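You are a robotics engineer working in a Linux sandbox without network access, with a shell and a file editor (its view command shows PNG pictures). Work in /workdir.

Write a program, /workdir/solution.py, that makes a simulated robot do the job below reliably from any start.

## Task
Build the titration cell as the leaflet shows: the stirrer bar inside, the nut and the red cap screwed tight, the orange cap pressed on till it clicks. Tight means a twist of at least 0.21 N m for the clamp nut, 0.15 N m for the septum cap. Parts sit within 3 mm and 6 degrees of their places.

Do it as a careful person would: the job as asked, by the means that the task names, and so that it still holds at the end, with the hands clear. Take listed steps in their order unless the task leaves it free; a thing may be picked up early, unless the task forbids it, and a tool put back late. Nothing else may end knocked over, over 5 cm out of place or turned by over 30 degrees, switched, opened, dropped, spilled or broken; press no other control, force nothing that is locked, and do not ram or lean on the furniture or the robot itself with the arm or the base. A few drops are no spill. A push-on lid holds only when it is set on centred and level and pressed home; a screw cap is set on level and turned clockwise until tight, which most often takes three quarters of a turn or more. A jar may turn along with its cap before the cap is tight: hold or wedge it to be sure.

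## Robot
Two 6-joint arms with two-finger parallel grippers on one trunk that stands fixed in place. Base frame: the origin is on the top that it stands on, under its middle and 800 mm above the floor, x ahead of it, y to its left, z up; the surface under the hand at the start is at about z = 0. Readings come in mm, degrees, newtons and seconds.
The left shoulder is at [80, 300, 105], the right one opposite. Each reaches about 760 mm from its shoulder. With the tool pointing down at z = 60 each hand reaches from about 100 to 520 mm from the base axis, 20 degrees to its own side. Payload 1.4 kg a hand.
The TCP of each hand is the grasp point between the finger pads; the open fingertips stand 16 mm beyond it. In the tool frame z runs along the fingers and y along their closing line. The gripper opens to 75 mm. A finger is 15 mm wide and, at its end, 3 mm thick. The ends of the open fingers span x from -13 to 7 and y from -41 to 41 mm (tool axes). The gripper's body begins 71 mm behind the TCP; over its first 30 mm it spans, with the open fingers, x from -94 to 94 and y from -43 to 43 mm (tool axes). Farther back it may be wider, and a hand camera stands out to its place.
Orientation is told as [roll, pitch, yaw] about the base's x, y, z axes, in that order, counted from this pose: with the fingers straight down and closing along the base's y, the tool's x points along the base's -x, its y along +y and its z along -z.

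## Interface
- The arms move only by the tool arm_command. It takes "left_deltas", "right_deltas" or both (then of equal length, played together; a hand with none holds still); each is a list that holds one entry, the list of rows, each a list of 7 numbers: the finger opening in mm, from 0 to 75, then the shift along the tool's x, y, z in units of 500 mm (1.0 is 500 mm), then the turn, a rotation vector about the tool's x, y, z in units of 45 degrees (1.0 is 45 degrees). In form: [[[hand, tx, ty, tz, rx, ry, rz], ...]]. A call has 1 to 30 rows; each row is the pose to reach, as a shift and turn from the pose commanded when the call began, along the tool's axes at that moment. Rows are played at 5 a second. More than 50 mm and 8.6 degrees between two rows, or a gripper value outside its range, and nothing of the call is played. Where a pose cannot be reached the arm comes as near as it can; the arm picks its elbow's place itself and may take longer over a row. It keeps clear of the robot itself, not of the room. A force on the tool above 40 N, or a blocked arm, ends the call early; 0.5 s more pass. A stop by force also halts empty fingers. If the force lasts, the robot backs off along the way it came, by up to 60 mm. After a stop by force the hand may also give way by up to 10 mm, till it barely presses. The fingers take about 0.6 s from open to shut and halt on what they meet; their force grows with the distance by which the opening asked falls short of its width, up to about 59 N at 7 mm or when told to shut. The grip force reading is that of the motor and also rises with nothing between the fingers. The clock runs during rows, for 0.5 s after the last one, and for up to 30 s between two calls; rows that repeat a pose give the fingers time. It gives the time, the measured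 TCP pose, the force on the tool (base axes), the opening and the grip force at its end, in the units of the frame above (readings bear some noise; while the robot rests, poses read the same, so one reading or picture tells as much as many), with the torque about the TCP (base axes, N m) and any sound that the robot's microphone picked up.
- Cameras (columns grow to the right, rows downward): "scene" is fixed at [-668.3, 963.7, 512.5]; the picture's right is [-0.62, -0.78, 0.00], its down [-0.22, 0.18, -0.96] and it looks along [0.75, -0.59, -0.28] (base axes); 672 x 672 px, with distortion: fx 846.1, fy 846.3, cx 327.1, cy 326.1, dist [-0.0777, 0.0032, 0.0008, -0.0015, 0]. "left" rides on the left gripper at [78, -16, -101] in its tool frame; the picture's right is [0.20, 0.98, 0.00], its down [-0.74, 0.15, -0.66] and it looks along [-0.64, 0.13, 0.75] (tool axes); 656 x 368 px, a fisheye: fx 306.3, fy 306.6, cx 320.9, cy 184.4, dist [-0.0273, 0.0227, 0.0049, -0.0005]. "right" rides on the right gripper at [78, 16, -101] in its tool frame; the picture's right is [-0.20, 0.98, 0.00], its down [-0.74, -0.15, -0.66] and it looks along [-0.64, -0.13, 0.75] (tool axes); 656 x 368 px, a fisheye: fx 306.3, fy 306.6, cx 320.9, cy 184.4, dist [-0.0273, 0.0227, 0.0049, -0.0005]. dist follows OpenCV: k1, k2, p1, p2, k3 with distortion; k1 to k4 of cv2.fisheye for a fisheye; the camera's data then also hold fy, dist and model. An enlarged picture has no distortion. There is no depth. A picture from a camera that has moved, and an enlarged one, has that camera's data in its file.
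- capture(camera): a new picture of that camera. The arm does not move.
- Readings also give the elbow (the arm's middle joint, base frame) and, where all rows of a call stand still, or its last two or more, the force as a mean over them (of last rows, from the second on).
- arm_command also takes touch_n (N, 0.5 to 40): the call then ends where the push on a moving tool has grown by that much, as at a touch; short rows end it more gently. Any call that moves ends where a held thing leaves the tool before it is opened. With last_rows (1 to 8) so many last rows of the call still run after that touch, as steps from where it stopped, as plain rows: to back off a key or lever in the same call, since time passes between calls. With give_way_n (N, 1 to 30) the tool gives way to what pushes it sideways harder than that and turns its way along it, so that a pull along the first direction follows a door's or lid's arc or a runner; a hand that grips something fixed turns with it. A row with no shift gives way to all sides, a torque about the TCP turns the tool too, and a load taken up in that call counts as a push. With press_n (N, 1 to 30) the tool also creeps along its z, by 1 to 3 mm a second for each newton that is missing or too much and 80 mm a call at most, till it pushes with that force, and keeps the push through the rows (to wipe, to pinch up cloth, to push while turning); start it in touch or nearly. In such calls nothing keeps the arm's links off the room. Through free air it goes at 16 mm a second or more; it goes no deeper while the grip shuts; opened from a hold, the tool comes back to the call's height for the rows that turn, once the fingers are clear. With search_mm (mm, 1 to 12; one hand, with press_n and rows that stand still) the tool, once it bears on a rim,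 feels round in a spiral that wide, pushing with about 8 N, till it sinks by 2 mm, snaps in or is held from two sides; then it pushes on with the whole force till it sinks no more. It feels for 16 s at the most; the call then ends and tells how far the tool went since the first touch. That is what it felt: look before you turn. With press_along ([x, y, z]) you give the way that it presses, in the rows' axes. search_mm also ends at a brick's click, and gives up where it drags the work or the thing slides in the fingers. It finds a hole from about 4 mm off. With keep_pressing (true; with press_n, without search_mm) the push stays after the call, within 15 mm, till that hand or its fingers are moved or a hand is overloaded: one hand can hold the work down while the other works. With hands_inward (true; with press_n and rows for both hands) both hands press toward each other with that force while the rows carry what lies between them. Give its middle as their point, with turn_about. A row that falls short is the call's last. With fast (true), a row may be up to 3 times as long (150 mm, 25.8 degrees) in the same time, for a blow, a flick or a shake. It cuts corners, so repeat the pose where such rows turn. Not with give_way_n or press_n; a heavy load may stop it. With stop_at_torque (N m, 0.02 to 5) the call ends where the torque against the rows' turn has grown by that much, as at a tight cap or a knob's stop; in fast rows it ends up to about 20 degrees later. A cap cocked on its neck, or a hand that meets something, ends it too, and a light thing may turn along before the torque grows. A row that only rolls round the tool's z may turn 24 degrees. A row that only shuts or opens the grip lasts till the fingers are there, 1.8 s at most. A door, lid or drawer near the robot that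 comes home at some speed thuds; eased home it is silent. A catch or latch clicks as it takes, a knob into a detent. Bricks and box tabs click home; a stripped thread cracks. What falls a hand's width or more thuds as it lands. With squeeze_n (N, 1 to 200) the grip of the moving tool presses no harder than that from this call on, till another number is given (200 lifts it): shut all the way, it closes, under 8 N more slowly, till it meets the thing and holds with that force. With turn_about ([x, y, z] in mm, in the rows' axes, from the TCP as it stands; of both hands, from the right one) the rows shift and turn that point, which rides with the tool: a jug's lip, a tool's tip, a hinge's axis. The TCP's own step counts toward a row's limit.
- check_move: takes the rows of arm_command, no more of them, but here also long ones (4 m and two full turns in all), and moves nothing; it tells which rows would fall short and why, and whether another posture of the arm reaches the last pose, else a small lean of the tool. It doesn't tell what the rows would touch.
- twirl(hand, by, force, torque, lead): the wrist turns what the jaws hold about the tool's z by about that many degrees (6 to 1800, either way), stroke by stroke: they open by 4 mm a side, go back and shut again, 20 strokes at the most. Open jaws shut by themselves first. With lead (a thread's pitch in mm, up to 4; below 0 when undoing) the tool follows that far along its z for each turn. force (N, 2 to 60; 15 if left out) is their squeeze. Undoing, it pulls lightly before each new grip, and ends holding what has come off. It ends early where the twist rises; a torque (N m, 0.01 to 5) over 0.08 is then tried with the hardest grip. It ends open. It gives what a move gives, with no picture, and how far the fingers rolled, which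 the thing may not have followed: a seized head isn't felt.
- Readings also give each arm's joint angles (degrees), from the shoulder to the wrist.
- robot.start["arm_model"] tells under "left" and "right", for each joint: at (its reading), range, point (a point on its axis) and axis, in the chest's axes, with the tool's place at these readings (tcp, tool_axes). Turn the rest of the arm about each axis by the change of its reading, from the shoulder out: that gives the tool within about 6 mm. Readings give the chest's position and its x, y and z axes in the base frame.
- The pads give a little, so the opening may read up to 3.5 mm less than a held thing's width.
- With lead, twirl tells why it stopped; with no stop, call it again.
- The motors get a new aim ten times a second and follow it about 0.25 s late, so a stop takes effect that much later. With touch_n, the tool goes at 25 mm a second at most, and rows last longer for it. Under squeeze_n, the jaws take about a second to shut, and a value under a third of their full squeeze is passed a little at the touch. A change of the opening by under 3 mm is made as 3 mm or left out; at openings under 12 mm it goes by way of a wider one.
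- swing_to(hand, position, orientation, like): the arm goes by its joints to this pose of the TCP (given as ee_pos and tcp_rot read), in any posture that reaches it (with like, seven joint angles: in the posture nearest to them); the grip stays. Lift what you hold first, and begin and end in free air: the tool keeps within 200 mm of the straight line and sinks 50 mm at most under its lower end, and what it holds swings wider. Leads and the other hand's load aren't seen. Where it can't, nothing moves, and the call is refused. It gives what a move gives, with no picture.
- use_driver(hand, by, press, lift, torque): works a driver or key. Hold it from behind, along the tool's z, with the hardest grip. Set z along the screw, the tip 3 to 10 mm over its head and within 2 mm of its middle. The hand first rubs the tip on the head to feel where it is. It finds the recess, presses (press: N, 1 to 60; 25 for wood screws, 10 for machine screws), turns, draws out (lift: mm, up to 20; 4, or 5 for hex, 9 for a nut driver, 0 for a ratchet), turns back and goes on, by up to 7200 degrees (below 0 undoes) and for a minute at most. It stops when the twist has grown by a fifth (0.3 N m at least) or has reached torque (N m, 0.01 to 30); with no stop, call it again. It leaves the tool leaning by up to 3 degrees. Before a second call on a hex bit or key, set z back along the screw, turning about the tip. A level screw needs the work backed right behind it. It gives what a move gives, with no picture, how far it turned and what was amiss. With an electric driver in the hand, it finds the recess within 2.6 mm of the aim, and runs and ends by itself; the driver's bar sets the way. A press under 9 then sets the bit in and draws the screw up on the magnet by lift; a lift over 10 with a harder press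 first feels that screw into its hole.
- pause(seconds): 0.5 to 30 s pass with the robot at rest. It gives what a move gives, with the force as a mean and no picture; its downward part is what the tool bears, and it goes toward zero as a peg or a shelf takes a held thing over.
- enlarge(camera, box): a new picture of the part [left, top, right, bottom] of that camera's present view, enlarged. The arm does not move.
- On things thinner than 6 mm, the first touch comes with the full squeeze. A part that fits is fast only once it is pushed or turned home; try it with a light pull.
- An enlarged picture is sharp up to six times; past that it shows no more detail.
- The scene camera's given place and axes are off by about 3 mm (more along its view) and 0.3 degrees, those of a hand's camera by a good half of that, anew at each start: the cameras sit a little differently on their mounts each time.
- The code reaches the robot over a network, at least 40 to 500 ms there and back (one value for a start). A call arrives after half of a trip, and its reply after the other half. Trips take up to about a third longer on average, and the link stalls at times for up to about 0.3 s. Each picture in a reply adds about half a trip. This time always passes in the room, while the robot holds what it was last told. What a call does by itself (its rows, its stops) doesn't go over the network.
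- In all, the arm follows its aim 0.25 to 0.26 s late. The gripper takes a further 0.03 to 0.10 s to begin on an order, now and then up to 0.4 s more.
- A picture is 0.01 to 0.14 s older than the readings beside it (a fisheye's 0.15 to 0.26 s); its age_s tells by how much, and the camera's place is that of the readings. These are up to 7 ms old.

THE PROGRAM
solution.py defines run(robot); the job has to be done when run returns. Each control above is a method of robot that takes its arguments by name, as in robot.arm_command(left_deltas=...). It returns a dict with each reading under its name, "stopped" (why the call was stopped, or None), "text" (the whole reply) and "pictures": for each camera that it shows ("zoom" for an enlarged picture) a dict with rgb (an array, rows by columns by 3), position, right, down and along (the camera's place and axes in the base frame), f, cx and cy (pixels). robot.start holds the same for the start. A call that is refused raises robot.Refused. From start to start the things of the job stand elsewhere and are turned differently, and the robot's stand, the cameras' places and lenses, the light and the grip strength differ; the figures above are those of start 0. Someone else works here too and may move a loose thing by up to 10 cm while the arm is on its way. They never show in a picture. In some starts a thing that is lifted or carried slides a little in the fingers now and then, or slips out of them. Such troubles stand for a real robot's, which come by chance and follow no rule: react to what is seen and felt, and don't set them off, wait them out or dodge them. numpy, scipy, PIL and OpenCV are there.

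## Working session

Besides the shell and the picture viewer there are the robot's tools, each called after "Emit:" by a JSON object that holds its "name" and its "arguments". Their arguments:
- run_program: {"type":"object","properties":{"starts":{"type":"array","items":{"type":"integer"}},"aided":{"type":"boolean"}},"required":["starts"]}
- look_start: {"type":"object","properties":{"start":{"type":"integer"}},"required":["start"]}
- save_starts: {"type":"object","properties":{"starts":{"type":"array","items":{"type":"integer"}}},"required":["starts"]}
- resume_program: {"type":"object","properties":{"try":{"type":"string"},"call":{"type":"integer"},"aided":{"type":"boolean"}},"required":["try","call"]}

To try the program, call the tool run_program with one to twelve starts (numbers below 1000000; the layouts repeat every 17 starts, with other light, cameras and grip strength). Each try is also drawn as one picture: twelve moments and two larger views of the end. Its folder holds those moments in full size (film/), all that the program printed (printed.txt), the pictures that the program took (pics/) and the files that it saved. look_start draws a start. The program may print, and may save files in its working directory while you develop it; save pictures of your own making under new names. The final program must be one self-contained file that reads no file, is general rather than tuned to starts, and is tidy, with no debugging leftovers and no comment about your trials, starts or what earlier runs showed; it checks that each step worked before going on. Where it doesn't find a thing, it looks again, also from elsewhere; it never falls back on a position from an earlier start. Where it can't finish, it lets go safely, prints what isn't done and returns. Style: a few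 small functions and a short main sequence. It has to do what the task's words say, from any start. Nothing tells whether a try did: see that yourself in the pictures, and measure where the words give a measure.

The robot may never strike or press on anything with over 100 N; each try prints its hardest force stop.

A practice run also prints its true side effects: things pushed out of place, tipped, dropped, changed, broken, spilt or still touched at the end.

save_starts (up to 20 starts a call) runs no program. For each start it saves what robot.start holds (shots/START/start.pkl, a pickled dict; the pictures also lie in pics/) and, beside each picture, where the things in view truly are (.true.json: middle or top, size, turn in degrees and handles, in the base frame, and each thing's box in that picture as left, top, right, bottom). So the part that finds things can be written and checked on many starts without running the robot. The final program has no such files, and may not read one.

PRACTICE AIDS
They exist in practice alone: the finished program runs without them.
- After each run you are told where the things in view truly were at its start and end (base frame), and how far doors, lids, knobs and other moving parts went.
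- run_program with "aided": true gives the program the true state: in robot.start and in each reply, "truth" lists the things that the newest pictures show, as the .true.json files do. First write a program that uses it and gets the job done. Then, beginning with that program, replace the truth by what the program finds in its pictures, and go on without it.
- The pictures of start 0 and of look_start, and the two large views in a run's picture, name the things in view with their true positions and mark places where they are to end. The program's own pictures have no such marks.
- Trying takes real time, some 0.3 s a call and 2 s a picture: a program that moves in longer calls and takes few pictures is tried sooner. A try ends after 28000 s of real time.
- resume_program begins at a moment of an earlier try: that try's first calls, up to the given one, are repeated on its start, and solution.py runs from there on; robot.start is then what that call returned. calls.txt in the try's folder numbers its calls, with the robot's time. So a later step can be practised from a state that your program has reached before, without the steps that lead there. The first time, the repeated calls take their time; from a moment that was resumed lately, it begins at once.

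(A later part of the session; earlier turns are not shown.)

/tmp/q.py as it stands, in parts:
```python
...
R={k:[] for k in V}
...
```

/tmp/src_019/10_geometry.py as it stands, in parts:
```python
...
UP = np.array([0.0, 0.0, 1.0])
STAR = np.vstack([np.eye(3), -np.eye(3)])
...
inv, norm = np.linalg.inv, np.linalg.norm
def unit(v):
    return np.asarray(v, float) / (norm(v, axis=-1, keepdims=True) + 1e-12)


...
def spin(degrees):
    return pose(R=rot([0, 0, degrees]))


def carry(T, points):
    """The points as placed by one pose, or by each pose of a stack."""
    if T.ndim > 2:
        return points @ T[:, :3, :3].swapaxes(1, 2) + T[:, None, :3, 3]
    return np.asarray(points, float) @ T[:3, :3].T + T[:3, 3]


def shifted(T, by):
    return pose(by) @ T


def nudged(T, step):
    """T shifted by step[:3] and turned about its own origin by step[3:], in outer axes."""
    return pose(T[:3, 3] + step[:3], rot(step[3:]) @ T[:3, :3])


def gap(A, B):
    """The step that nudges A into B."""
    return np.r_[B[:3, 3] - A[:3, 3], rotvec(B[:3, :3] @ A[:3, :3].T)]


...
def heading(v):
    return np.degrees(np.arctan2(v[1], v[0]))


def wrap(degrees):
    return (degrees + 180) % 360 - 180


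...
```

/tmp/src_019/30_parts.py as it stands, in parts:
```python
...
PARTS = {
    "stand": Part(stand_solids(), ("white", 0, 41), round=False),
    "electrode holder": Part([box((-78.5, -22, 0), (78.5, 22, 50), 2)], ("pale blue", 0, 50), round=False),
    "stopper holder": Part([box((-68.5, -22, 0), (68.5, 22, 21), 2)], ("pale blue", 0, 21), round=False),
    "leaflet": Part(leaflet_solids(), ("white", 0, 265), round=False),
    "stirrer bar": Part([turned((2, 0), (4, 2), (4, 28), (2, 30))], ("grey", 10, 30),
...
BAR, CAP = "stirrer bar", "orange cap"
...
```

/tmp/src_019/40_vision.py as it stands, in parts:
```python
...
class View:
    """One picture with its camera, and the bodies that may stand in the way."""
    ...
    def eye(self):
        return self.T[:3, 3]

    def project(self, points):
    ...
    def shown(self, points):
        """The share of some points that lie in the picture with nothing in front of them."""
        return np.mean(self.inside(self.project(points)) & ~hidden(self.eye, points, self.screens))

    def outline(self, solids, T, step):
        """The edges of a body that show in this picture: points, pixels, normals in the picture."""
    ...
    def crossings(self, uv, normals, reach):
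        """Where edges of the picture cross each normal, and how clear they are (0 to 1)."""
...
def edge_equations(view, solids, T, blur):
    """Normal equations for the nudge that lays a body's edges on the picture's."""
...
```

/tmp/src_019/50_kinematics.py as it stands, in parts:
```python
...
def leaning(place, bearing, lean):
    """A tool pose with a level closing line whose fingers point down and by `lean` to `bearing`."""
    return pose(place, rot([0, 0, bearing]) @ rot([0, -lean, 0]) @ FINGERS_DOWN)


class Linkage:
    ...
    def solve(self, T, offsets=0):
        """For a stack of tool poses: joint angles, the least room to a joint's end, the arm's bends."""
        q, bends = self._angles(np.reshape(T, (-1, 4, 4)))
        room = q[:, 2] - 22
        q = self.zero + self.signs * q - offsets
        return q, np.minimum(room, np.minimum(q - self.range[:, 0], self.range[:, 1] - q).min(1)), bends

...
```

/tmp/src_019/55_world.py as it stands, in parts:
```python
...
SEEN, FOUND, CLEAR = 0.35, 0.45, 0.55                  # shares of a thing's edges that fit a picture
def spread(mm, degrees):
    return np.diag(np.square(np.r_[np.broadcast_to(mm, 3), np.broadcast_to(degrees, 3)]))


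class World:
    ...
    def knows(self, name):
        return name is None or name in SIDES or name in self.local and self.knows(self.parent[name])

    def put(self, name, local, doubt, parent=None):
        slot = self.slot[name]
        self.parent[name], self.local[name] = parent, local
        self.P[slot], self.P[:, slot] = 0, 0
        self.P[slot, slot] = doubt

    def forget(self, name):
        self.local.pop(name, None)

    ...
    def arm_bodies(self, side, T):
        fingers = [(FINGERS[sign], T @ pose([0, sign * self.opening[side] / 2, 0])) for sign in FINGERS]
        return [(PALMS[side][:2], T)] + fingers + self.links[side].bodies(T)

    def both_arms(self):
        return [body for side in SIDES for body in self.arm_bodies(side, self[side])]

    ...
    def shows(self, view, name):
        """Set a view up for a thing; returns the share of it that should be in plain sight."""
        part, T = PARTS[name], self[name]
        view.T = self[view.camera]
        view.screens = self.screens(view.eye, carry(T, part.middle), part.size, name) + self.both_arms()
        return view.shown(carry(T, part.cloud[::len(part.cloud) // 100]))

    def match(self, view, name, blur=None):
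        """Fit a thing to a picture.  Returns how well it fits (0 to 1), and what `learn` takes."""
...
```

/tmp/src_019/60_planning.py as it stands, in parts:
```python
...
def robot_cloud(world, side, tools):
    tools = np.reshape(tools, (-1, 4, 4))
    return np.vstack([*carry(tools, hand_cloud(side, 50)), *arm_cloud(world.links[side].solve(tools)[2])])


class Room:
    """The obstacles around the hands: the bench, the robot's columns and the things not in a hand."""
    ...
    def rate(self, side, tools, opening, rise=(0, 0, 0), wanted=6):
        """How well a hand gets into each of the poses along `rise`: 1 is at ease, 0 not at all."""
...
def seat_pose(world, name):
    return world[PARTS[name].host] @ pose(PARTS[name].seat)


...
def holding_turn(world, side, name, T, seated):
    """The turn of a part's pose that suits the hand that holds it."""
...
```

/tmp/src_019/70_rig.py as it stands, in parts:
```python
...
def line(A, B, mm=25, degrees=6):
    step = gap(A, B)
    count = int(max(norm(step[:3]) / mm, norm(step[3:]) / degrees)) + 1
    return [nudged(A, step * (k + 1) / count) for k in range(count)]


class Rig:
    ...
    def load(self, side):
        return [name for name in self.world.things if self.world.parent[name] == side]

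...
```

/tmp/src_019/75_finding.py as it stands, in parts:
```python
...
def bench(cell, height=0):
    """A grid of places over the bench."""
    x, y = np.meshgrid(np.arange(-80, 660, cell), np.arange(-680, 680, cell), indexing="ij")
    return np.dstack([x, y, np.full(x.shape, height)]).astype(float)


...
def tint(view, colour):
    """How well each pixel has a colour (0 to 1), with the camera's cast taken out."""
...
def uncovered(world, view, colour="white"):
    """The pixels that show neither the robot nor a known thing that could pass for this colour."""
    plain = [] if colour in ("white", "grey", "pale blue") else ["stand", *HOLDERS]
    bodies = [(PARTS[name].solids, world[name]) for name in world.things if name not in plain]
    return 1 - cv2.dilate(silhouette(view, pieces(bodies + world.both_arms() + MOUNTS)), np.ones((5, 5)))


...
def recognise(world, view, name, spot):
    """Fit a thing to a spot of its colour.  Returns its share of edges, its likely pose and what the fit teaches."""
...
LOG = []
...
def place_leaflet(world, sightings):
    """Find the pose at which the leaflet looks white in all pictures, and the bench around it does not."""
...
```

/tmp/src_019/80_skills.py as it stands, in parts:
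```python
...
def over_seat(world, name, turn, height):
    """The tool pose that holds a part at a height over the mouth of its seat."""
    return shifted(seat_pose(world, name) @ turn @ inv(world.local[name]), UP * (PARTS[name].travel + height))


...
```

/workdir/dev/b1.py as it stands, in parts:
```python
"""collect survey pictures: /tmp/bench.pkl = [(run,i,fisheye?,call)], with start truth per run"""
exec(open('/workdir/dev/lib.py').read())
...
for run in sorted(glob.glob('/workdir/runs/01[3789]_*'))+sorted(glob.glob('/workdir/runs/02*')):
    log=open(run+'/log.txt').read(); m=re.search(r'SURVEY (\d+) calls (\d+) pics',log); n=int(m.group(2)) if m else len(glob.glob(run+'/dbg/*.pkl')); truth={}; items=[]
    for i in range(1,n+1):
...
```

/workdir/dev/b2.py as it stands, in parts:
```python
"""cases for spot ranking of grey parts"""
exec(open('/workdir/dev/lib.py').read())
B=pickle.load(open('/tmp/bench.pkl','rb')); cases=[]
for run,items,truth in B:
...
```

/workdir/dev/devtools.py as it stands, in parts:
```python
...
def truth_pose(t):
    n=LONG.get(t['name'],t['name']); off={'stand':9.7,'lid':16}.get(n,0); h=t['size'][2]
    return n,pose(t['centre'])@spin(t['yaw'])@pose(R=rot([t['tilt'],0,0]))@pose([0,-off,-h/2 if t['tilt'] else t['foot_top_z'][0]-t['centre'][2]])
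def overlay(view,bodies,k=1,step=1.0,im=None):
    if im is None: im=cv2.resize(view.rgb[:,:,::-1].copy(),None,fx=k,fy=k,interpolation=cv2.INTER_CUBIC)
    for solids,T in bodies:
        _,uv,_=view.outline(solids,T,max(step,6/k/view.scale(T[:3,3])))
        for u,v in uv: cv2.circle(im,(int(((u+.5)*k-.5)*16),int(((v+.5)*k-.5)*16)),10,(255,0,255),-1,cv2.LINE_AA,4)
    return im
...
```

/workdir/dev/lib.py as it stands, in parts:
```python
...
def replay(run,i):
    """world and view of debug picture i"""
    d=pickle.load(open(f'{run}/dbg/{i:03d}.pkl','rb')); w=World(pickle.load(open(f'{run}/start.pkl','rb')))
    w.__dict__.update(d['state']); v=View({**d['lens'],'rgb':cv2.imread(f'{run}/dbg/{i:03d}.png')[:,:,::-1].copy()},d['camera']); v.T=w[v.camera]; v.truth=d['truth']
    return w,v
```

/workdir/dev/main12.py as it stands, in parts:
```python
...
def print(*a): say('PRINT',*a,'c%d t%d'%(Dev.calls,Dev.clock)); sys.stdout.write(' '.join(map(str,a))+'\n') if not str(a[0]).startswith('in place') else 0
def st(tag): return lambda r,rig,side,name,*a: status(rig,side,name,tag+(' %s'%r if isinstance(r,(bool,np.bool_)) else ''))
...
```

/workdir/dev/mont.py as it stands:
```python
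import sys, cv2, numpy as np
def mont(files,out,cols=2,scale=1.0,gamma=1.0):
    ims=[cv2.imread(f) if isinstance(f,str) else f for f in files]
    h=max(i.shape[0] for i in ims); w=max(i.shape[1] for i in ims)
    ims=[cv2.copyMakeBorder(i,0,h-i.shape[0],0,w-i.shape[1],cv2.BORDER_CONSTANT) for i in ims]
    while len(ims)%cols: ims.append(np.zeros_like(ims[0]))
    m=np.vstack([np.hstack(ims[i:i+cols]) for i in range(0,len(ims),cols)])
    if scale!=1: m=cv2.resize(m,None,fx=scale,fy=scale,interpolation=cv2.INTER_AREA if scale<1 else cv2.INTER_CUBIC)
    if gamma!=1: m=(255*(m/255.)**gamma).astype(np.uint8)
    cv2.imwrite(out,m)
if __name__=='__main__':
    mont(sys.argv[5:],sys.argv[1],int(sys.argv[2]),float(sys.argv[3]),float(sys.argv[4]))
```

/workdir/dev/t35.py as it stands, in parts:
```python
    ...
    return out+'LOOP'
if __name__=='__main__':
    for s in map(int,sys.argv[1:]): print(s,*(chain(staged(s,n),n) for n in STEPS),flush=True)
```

```bash
cd /workdir && sed -i "s/^V=.*/V={'w21':mk(21,.04,.6,0,0),'w21s1':mk(21,.04,1.,0,0),'w17':mk(17,.04,.7,0,0),'w21o':mk(21,.1,.8,0,0),'w25':mk(25,.04,.9,0,0)}/" /tmp/q.py && cat >> /tmp/q.py <<'E'
ims=[]
for (run,i,name,true),r in zip(cases,R['w21s1']):
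    if r>=3:
        w,v=replay(run,i); w.forget(name); uv=v.project(true); free=uncovered(w,v,'grey')
        M=np.array([[3,0,80-3*uv[0]],[0,3,80-3*uv[1]]]); im=v.rgb[:,:,::-1].copy(); im[free==0]=im[free==0]*[.7,.7,1]; im=cv2.warpAffine(im,M,(160,160),flags=cv2.INTER_CUBIC); cv2.putText(im,'%s %d'%(name[:3],r),(3,14),0,.5,(0,255,255),1); ims.append(im)
mont(ims,'/tmp/a.png',8,1,.8)
E
python3 /tmp/q.py
```

```text
septum w21 38 top1 0.55 top3 0.82 top8 0.89 none 0.11
septum w21s1 38 top1 0.47 top3 0.82 top8 0.89 none 0.11
septum w17 38 top1 0.55 top3 0.76 top8 0.84 none 0.13
septum w21o 38 top1 0.53 top3 0.84 top8 0.89 none 0.11
septum w25 38 top1 0.50 top3 0.79 top8 0.89 none 0.11
stirrer bar w21 36 top1 0.42 top3 0.78 top8 0.83 none 0.08
stirrer bar w21s1 36 top1 0.42 top3 0.81 top8 0.83 none 0.11
stirrer bar w17 36 top1 0.50 top3 0.78 top8 0.83 none 0.11
stirrer bar w21o 36 top1 0.39 top3 0.78 top8 0.83 none 0.11
stirrer bar w25 36 top1 0.42 top3 0.78 top8 0.83 none 0.11
```

View /tmp/a.png

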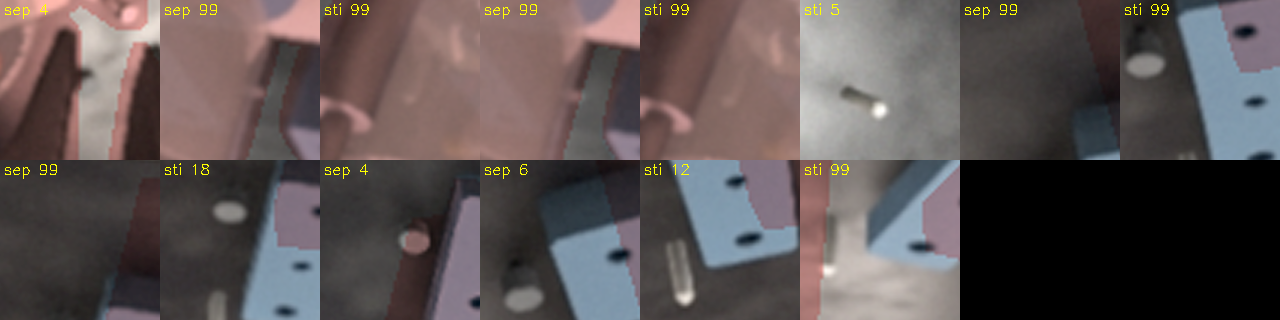

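```bash
cd /workdir && cat > dev/b3.py <<'E'
exec(open('/workdir/dev/lib.py').read())
import re, scipy.linalg as sl
def weakest(view,solids,T):
    scale=view.scale(T[:3,3]); pts,uv,n=view.outline(solids,T,max(1.,4/scale))
    if len(uv)<6: return 0
    sg=max(.15*scale,.9); off,cl=view.crossings(uv,n,int(3*sg)+1); seen=(cl*np.exp(-.5*(off/sg)**2)).max(1)
    return sl.eigvalsh(n.T@(n*seen[:,None]),n.T@n+3*np.eye(2))[0]
part=int(sys.argv[1]); rows=[]
for run in sorted(glob.glob('/workdir/runs/01[789]_*'))[part::2]:
    for l in open(run+'/log.txt'):
        m=re.match(r'  i(\d+) (.*) (FOUND|no) \[(.*?)\] ([\d.]+) ([-\d.]+) ([\d.]+) up (\S+) true off (\d+)',l)
        if not m or (float(m.group(5))<.53 and int(m.group(9))>25): continue
        i,name=int(m.group(1)),m.group(2); spot=np.array(m.group(4).split(),float)
        w,v=replay(run,i); w.forget(name); LOG.clear(); recognise(w,v,name,spot)
        if not LOG: continue
        b=max(LOG,key=lambda x:x[1]+x[2]); w.put(name,b[4],spread(1,1)); w.shows(v,name)
        rows.append((name,int(m.group(9))<25,v.lens.get('model')=='fisheye',b[1],weakest(v,PARTS[name].solids,b[4]),b[2],b[3],b[4][2,2],run[-12:],i))
pickle.dump(rows,open('/tmp/rows%d.pkl'%part,'wb'))
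E
python3 dev/b3.py 0 & python3 dev/b3.py 1; wait; cat > /tmp/q.py <<'E'
import pickle
rows=sum((pickle.load(open('/tmp/rows%d.pkl'%k,'rb')) for k in (0,1)),[])
for n in sorted({r[0] for r in rows}):
    for ok in (True,False):
        print(n[:12],'T' if ok else 'F',' '.join('%s%.0f/%.0f%s'%('f' if r[2] else '',100*r[3],100*r[4],'L' if r[7]<.5 else '') for r in sorted(rows,key=lambda r:r[4]) if r[0]==n and r[1]==ok and (r[5]>.1 or n in('stand','lid','septum','stirrer bar')))[:330])
E
python3 /tmp/q.py
```

```text
blue electro T 62/62 66/66 69/68 69/68 72/70 78/71 72/71 71/71 70/72
blue electro F 
clamp nut T 60/57 60/58 63/58 63/58 64/59 65/61 71/67 76/73 78/78
clamp nut F 
drying tube T 47/46L 48/48 57/51 53/52 58/52 52/53 52/53 55/54 57/56 65/57 64/58 60/60 58/61 62/62
drying tube F 
electrode ho T 50/17 48/21 f66/36 70/43 74/46 64/47 82/47 f70/49 80/52 f65/57 f74/61 69/62 f76/64 f73/66 f69/71 88/73 f77/76
electrode ho F 54/22 f56/23 f54/31 f53/34 f56/35 f59/46 f59/51 f56/51 58/52 f59/53 f60/60 f71/67 f70/67 f70/67
green electr T 68/59 65/60 71/62 72/66 72/70 73/70 72/71 79/75 78/76
green electr F 
lid T f58/56 59/57 f61/58 f60/58 f63/62 67/63 f66/64 f67/66 f71/70 72/71 f71/72 76/72 f76/75 78/75 79/77 79/78 81/80
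lid F 
orange cap T 51/47L 78/77 84/79 83/83 88/86 86/86 89/89 89/90 89/90 91/91 91/92
orange cap F 
red cap T 64/63 70/64 65/64 68/64 66/65 67/65 69/69 76/73 77/75
red cap F 
septum T 70/67 72/68 72/69 76/72 75/74 74/74 79/76 77/78 78/79 77/79 78/80 79/80 84/83 86/86
septum F 64/38L
stand T 47/36 48/42 46/43 f57/52 60/53 f67/61 66/61 69/64 71/66 69/68 f68/68 f68/69 69/69 f75/70 f72/70 73/71 76/71 f72/72 f75/72 75/73 f75/75 f76/78 f79/79 84/81
stand F f53/51 f64/56
stirrer bar T 77/67 79/68 75/68 75/76 82/77 82/78 85/81 82/84
stirrer bar F 60/10L 53/10L 56/11L 55/11L 56/13L 53/17L 66/17L 66/18L 55/18L 53/18L 50/19L 55/20L 57/20L 58/20L 54/21L 57/22L 60/22L 59/22L 62/23L 59/30 55/32L 57/33L 53/37L 53/45L 55/46L 60/47L 55/50L 54/50L 59/54L 63/54L 55/55L 59/60L
stopper hold T f57/54 f76/62 79/64 86/70 83/72 83/73 f82/74 f83/76 f88/76 f82/77 85/80 85/81 91/81 85/82
stopper hold F f55/55 f63/62 72/64 f63/65 69/65
yellow stopp T 64/55L 72/67L 81/79L 81/79L 80/80 81/80L 80/82L 83/82 83/83 85/83 83/83 83/83
yellow stopp F 
```

```bash
cd /workdir && cat > /tmp/q.py <<'E'
import pickle
rows=sum((pickle.load(open('/tmp/rows%d.pkl'%k,'rb')) for k in (0,1)),[])
for n in ('electrode holder','stopper holder','stand','stirrer bar'):
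    for ok in (True,False):
        print(n[:12],'T' if ok else 'F',' '.join('%s%.0f/c%.0f/s%.0f%s'%('f' if r[2] else '',100*r[4],100*r[5],100*r[6],'' if ok else '@%s:%d'%(r[8][:3]+r[8][-4:],r[9])) for r in sorted(rows,key=lambda r:r[4]) if r[0]==n and r[1]==ok and r[4]>.48 and (r[5]>.1 or n in('stand','stirrer bar')) and not(ok and n in('stand','stirrer bar'))))
E
python3 /tmp/q.py; ls runs | grep -c 02; git -C /workdir status 2>/dev/null | head -1
```

```text
electrode ho T f49/c83/s81 52/c78/s61 f57/c87/s50 f61/c76/s96 62/c78/s100 f64/c82/s84 f66/c77/s62 f71/c66/s76 73/c83/s70 f76/c88/s70
electrode ho F f51/c67/s100@019t140:142 f51/c67/s100@019t140:247 52/c25/s95@019t140:148 f53/c65/s100@019t140:207 f60/c67/s74@019t140:220 f67/c91/s70@019t140:209 f67/c91/s70@019t140:249 f67/c91/s66@019t140:144
stopper hold T f54/c82/s100 f62/c88/s100 64/c93/s100 70/c92/s100 72/c96/s100 73/c96/s100 f74/c90/s100 f76/c89/s100 f76/c93/s91 f77/c89/s100 80/c88/s100 81/c81/s100 81/c96/s78 82/c84/s100
stopper hold F f55/c71/s95@019t140:230 f62/c73/s90@019t140:157 64/c78/s80@019t140:27 f65/c76/s85@019t140:24 65/c77/s84@019t140:158
stand T 
stand F f51/c-27/s97@019t139:18 f56/c18/s59@019t145:3
stirrer bar T 
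stirrer bar F 50/c-19/s52@019t140:315 50/c-24/s87@017t123:181 54/c-5/s95@019t140:368 54/c14/s100@019t140:234 55/c-20/s94@019t140:351 60/c-3/s93@019t140:366
2
```

```bash
cd /workdir && cat > /tmp/q.py <<'E'
exec(open('/workdir/dev/lib.py').read())
import re
ims=[]
for run in ('/workdir/runs/019_start139','/workdir/runs/019_start151'):
  for name,h in (('electrode holder',50),('stopper holder',21)):
    L=[(float(m.group(2)),int(m.group(1))) for l in open(run+'/log.txt') for m in [re.match(r'  p(\d+) . %s ([\d.]+)'%name,l)] if m]
    for _,i in sorted(L)[-1:]:
        w,v=replay(run,i); sh,les=w.match(v,name); T=nudged(w[name],les[2])
        if abs(wrap(heading(T[:3,0])-v.truth[name]['yaw']))>90: T=T@spin(180)
        x,y=np.meshgrid(np.arange(-85,85,.25),np.arange(-25,25,.25)); P=carry(T,np.dstack([x,-y,x*0+h]).reshape(-1,3)).reshape(*x.shape,3)
        im=cv2.remap(v.rgb[:,:,::-1].copy(),np.float32(v.project(P)),None,cv2.INTER_LINEAR)
        for k in range(-80,81,10): cv2.line(im,(int((k+85)*4),0),(int((k+85)*4),16 if k else 30),(0,255,255))
        g=cv2.cvtColor(im,cv2.COLOR_BGR2GRAY); m=np.uint8(g<.8*np.median(g[40:160,80:600])); n,lab,st,c=cv2.connectedComponentsWithStats(m)
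        print(name,sh,[(round(s[0]/4+s[2]/8-85,1),round(s[1]/4+s[3]/8-25,1),s[2]/8,s[3]/8) for s in st[1:] if 300<s[4]<9000 and s[2]<130]); ims.append(im)
mont(ims,'/tmp/a.png',2,1,.8)
E
python3 /tmp/q.py
```

```text
electrode holder 0.7680671228340904 [(np.float64(-24.9), np.float64(-22.8), np.float64(4.875), np.float64(2.25)), (np.float64(-14.9), np.float64(-22.9), np.float64(4.875), np.float64(2.125)), (np.float64(-4.9), np.float64(-22.9), np.float64(4.875), np.float64(2.125)), (np.float64(4.1), np.float64(-21.9), np.float64(3.875), np.float64(3.125)), (np.float64(2.6), np.float64(-8.9), np.float64(10.375), np.float64(16.125)), (np.float64(-56.5), np.float64(1.2), np.float64(11.0), np.float64(11.25))]
stopper holder 0.8336953971453632 [(np.float64(-54.9), np.float64(-23.2), np.float64(4.875), np.float64(1.75)), (np.float64(-44.9), np.float64(-23.2), np.float64(4.875), np.float64(1.75)), (np.float64(-34.9), np.float64(-23.2), np.float64(4.875), np.float64(1.75)), (np.float64(-24.9), np.float64(-23.2), np.float64(4.875), np.float64(1.75)), (np.float64(-14.9), np.float64(-23.2), np.float64(4.875), np.float64(1.75)), (np.float64(-4.9), np.float64(-23.2), np.float64(4.875), np.float64(1.75)), (np.float64(5.1), np.float64(-23.2), np.float64(4.875), np.float64(1.75)), (np.float64(15.1), np.float64(-23.2), np.float64(4.875), np.float64(1.75)), (np.float64(25.1), np.float64(-23.2), np.float64(4.875), np.float64(1.75)), (np.float64(35.1), np.float64(-23.4), np.float64(4.875), np.float64(1.625)), (np.float64(45.1), np.float64(-23.4), np.float64(4.875), np.float64(1.625)), (np.float64(55.1), np.float64(-23.4), np.float64(4.875), np.float64(1.625)), (np.float64(48.1), np.float64(0.1), np.float64(7.125), np.float64(6.625)), (np.float64(-50.9), np.float64(-0.1), np.float64(5.375),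 np.float64(4.875)), (np.float64(-1.4), np.float64(-0.1), np.float64(5.375), np.float64(4.875))]
electrode holder 0.7409239152599469 [(np.float64(-64.9), np.float64(-22.9), np.float64(4.875), np.float64(2.125)), (np.float64(-54.9), np.float64(-22.9), np.float64(4.875), np.float64(2.125)), (np.float64(-44.9), np.float64(-22.9), np.float64(4.875), np.float64(2.125)), (np.float64(-34.9), np.float64(-22.9), np.float64(4.875), np.float64(2.125)), (np.float64(-24.9), np.float64(-22.9), np.float64(4.875), np.float64(2.125)), (np.float64(-14.9), np.float64(-22.9), np.float64(4.875), np.float64(2.125)), (np.float64(-4.9), np.float64(-22.9), np.float64(4.875), np.float64(2.125)), (np.float64(5.1), np.float64(-22.9), np.float64(4.875), np.float64(2.125)), (np.float64(15.1), np.float64(-22.9), np.float64(4.875), np.float64(2.125)), (np.float64(30.1), np.float64(-22.8), np.float64(9.875), np.float64(2.25)), (np.float64(45.1), np.float64(-22.9), np.float64(4.875), np.float64(2.125)), (np.float64(55.1), np.float64(-22.9), np.float64(4.875), np.float64(2.125)), (np.float64(-53.8), np.float64(0.9), np.float64(11.0), np.float64(11.375)), (np.float64(1.8), np.float64(1.0), np.float64(7.0), np.float64(7.25)), (np.float64(56.9), np.float64(1.0), np.float64(7.125), np.float64(7.25))]
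stopper holder 0.8258819545003582 [(np.float64(-54.9), np.float64(-22.9), np.float64(4.875), np.float64(2.125)), (np.float64(5.1), np.float64(-22.8), np.float64(4.875), np.float64(2.25)), (np.float64(15.1), np.float64(-22.8), np.float64(4.875), np.float64(2.25)), (np.float64(25.1), np.float64(-22.9), np.float64(4.875), np.float64(2.125)), (np.float64(35.1), np.float64(-22.8), np.float64(4.875), np.float64(2.25)), (np.float64(45.1), np.float64(-22.9), np.float64(4.875), np.float64(2.125)), (np.float64(55.1), np.float64(-22.9), np.float64(4.875), np.float64(2.125)), (np.float64(72.6), np.float64(-11.2), np.float64(12.375), np.float64(13.75)), (np.float64(48.9), np.float64(0.6), np.float64(7.125), np.float64(7.125)), (np.float64(-49.9), np.float64(0.6), np.float64(5.125), np.float64(5.125)), (np.float64(-0.6), np.float64(0.6), np.float64(5.125), np.float64(5.125))]
```

View /tmp/a.png

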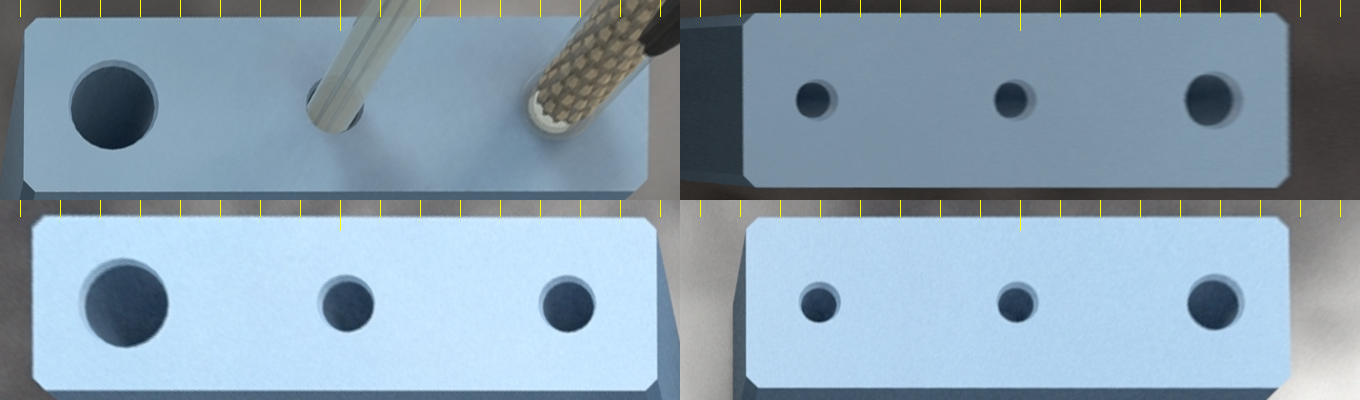

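```bash
cd /workdir && cat > dev/b4.py <<'E'
exec(open('/workdir/dev/lib.py').read())
B=pickle.load(open('/tmp/bench.pkl','rb')); ims=[]
def sights(run,items):
    fs=[i for i,f in items if f]; out=[]
    for i in fs:
        w,v=replay(run,i)
        if w.knows('leaflet'): break
        out.append((w,v))
    return out[-10:],w
if __name__=='__main__':
  for run,items,truth in B:
    if '013_' in run: continue
    S,w=sights(run,items); T0=truth_pose(truth['leaflet'])[1]; off=(w['lid'][:3,3]-truth_pose(truth['lid'])[1][:3,3])[:2]; sightings=[]
    for ww,v in S:
        free=uncovered(ww,v); v.screens=ww.both_arms(); sightings.append((v,tint(v,'white')*free,free))
    LOG.clear(); place_leaflet(w,sightings); T=w['leaflet']; out=[gap(T0,T)[[0,1,5]]]
    for blur in np.geomspace(12,2,10):
        H,b=map(sum,zip(*(edge_equations(v,PARTS['leaflet'].solids,T,blur)[:2] for v,*_ in sightings)))
        T=nudged(T,np.linalg.solve(H+inv(spread((10,10,.1),(.01,.01,2))),b))
    print(run[-12:],'lid off',off.round(),'%.2f'%LOG[0],out[0].round(1),gap(T0,T)[[0,1,5]].round(1))
    if '139' in run or '140' in run:
        for v,wh,fr in sorted(sightings,key=lambda s:-s[0].shown(carry(T,PARTS['leaflet'].cloud[::50])))[:2]: ims+=[overlay(v,[(PARTS['leaflet'].solids,w['leaflet'])]),np.dstack([np.uint8(wh*255)]*3)]
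  mont(ims,'/tmp/a.png',4,.52)
E
python3 dev/b4.py
```

```text
017_start121 lid off [17.  3.] 0.24 [19.5 -9.  -3.7] [14.1 -7.4 -2.1]Traceback (most recent call last):
  File "/workdir/dev/b4.py", line 13, in <module>
    S,w=sights(run,items); T0=truth_pose(truth['leaflet'])[1]; off=(w['lid'][:3,3]-truth_pose(truth['lid'])[1][:3,3])[:2]; sightings=[]
                                                                    ~^^^^^^^
  File "/workdir/src/55_world.py", line 87, in __getitem__
    return self.locate(name)[0]
           ~~~~~~~~~~~^^^^^^
  File "/workdir/src/55_world.py", line 81, in locate
    T = base @ self.local[name]
               ~~~~~~~~~~^^^^^^
KeyError: 'lid'
```

View /tmp/a.png

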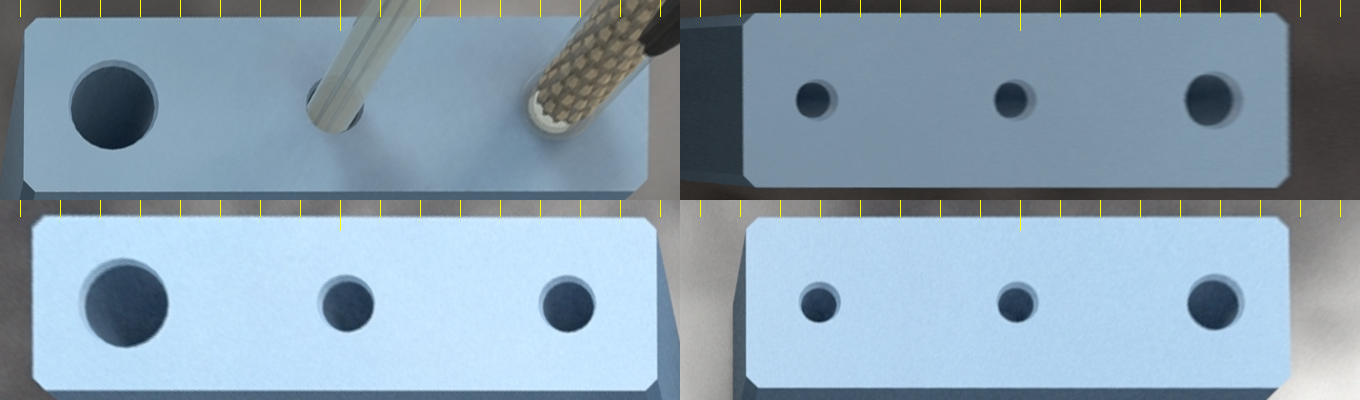

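```bash
cd /workdir && sed -i "s/off=(w\['lid'\]\[:3,3\]-truth_pose(truth\['lid'\])\[1\]\[:3,3\])\[:2\]/a='lid' if w.knows('lid') else 'stand'; off=(w[a][:3,3]-truth_pose(truth[a])[1][:3,3])[:2]/" dev/b4.py && python3 dev/b4.py
```

```text
017_start121 lid off [17.  3.] 0.24 [19.5 -9.  -3.7] [14.1 -7.4 -2.1]
017_start123 lid off [7. 4.] 0.35 [1. 2. 1.] [-9.4  8.   1.4]
018_start123 lid off [3. 4.] 0.36 [ 1. -3.  1.] [-7.5  2.9  1.4]
018_start125 lid off [10. -5.] 0.42 [ 7.5 -5.   0.2] [ 5.6 -7.7 -1.6]
018_start131 lid off [12. -7.] 0.25 [ 16.5 -15.   -2.5] [  4.1 -12.2  -1.9]
019_start139 lid off [6. 2.] 0.32 [25.  31.   0.5] [22.9 22.1  1.7]
019_start140 lid off [-0.  6.] 0.22 [10.5 -3.  -1.5] [ 3.   5.1 -0.2]
019_start145 lid off [1. 2.] 0.38 [0.5 8.  1.5] [-0.4  8.2  0.2]
019_start151 lid off [-13.   4.] 0.38 [-9.  -6.  -0.8] [-11.6   1.3  -0.4]
```

View /tmp/a.png

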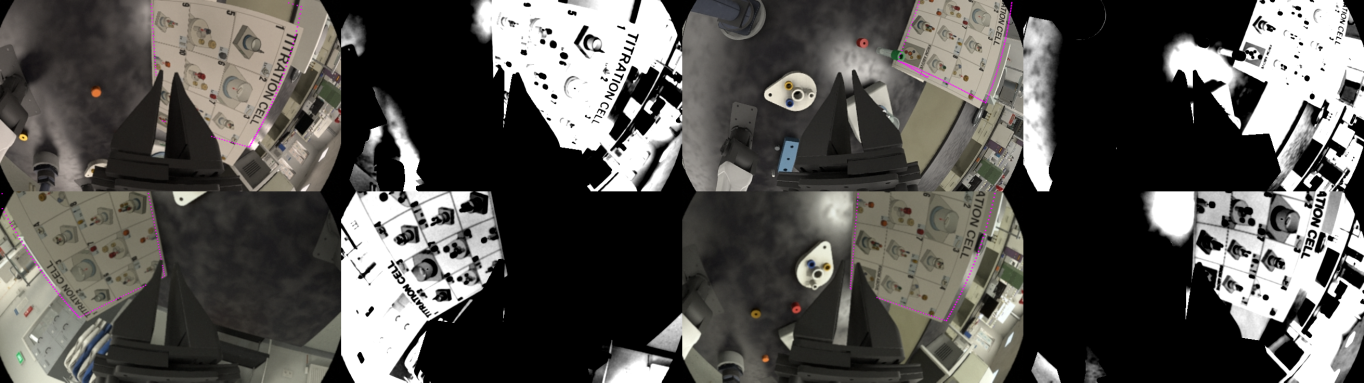

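```bash
cd /workdir && cat > /tmp/q.py <<'E'
exec(open('/workdir/dev/lib.py').read())
w,v=replay('/workdir/runs/019_start151',273); name=CAP; side='left'; part=PARTS[name]
turn=holding_turn(w,side,name,seat_pose(w,name),True); tool=over_seat(w,name,turn,4); print(tool)
foot=tool@w.local[name]; middle=foot[:3,3]; tools0=np.array([shifted(tool,UP*z) for z in (-8,0,40)]); keep=[robot_cloud(w,side,tools0),robot_cloud(w,side,w[side])]
camera=w.local['right camera'][:3,3]; room=Room(w,extra=keep)
for sight in ([-.42,0,1],[-.6,.8,1],[-.6,-.8,1],[-1.3,0,1],[-1.3,1,1],[-1.3,-1,1]):
  out=[]
  for d in (160,230,290,370):
    tools=np.array([leaning((0,0,0),b,l) for l in (0,12,24,36,48,60,75) for b in range(0,360,15)]); rays=tools[:,:3,:3]@unit(sight); eyes=middle-rays*d; tools[:,:3,3]=eyes-tools[:,:3,:3]@camera
    r=w.links['right'].solve(tools,w.flaws['right'][:6])[1]>6; s=room.rate('right',tools,75,wanted=55); out.append((d,int(r.sum()),int((s>0).sum()),round(s.max(),2)))
  print(sight,out)
lens=View(pickle.load(open('/workdir/runs/019_start151/start.pkl','rb'))['pictures']['right']); lens.T=w.local['right camera']
for op in (75,10):
    w.opening['right']=op; lens.screens=w.arm_bodies('right',np.eye(4))[:3]
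    for x in (-.2,-.42,-.7,-1,-1.4): print(op,x,[int(10*lens.shown(lens.eye+unit([x,y,1])*230+STAR*25)) for y in (-1.6,-1.2,-.8,-.4,0,.4,.8,1.2,1.6)])
E
python3 /tmp/q.py
```

```text
[[  -0.2     0.96    0.2   210.23]
 [   0.66    0.28   -0.7  -194.16]
 [  -0.72   -0.01   -0.69  243.81]
 [   0.      0.      0.      1.  ]]
[-0.42, 0, 1] [(160, 9, 0, np.float64(0.0)), (230, 0, 0, np.float64(0.0)), (290, 0, 0, np.float64(0.0)), (370, 0, 0, np.float64(0.0))]
[-0.6, 0.8, 1] [(160, 23, 4, np.float64(0.36)), (230, 0, 0, np.float64(0.0)), (290, 0, 0, np.float64(0.0)), (370, 0, 0, np.float64(0.0))]
[-0.6, -0.8, 1] [(160, 24, 0, np.float64(0.0)), (230, 0, 0, np.float64(0.0)), (290, 0, 0, np.float64(0.0)), (370, 0, 0, np.float64(0.0))]
[-1.3, 0, 1] [(160, 21, 0, np.float64(0.0)), (230, 0, 0, np.float64(0.0)), (290, 0, 0, np.float64(0.0)), (370, 0, 0, np.float64(0.0))]
[-1.3, 1, 1] [(160, 32, 7, np.float64(0.32)), (230, 10, 14, np.float64(1.0)), (290, 0, 0, np.float64(0.0)), (370, 0, 0, np.float64(0.0))]
[-1.3, -1, 1] [(160, 33, 0, np.float64(0.0)), (230, 7, 1, np.float64(0.08)), (290, 0, 0, np.float64(0.0)), (370, 0, 0, np.float64(0.0))]
75 -0.2 [10, 10, 10, 10, 8, 8, 8, 8, 3]
75 -0.42 [10, 10, 10, 10, 10, 10, 10, 10, 5]
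75 -0.7 [10, 10, 10, 8, 10, 8, 10, 10, 6]
75 -1 [10, 8, 3, 8, 10, 3, 10, 10, 10]
75 -1.4 [6, 0, 1, 6, 6, 1, 5, 10, 10]
10 -0.2 [10, 10, 10, 10, 8, 8, 8, 8, 3]
10 -0.42 [10, 10, 10, 10, 10, 10, 10, 10, 5]
10 -0.7 [10, 10, 10, 8, 10, 10, 10, 10, 6]
10 -1 [10, 10, 10, 3, 5, 10, 10, 10, 10]
10 -1.4 [10, 8, 5, 0, 1, 6, 10, 10, 10]
```

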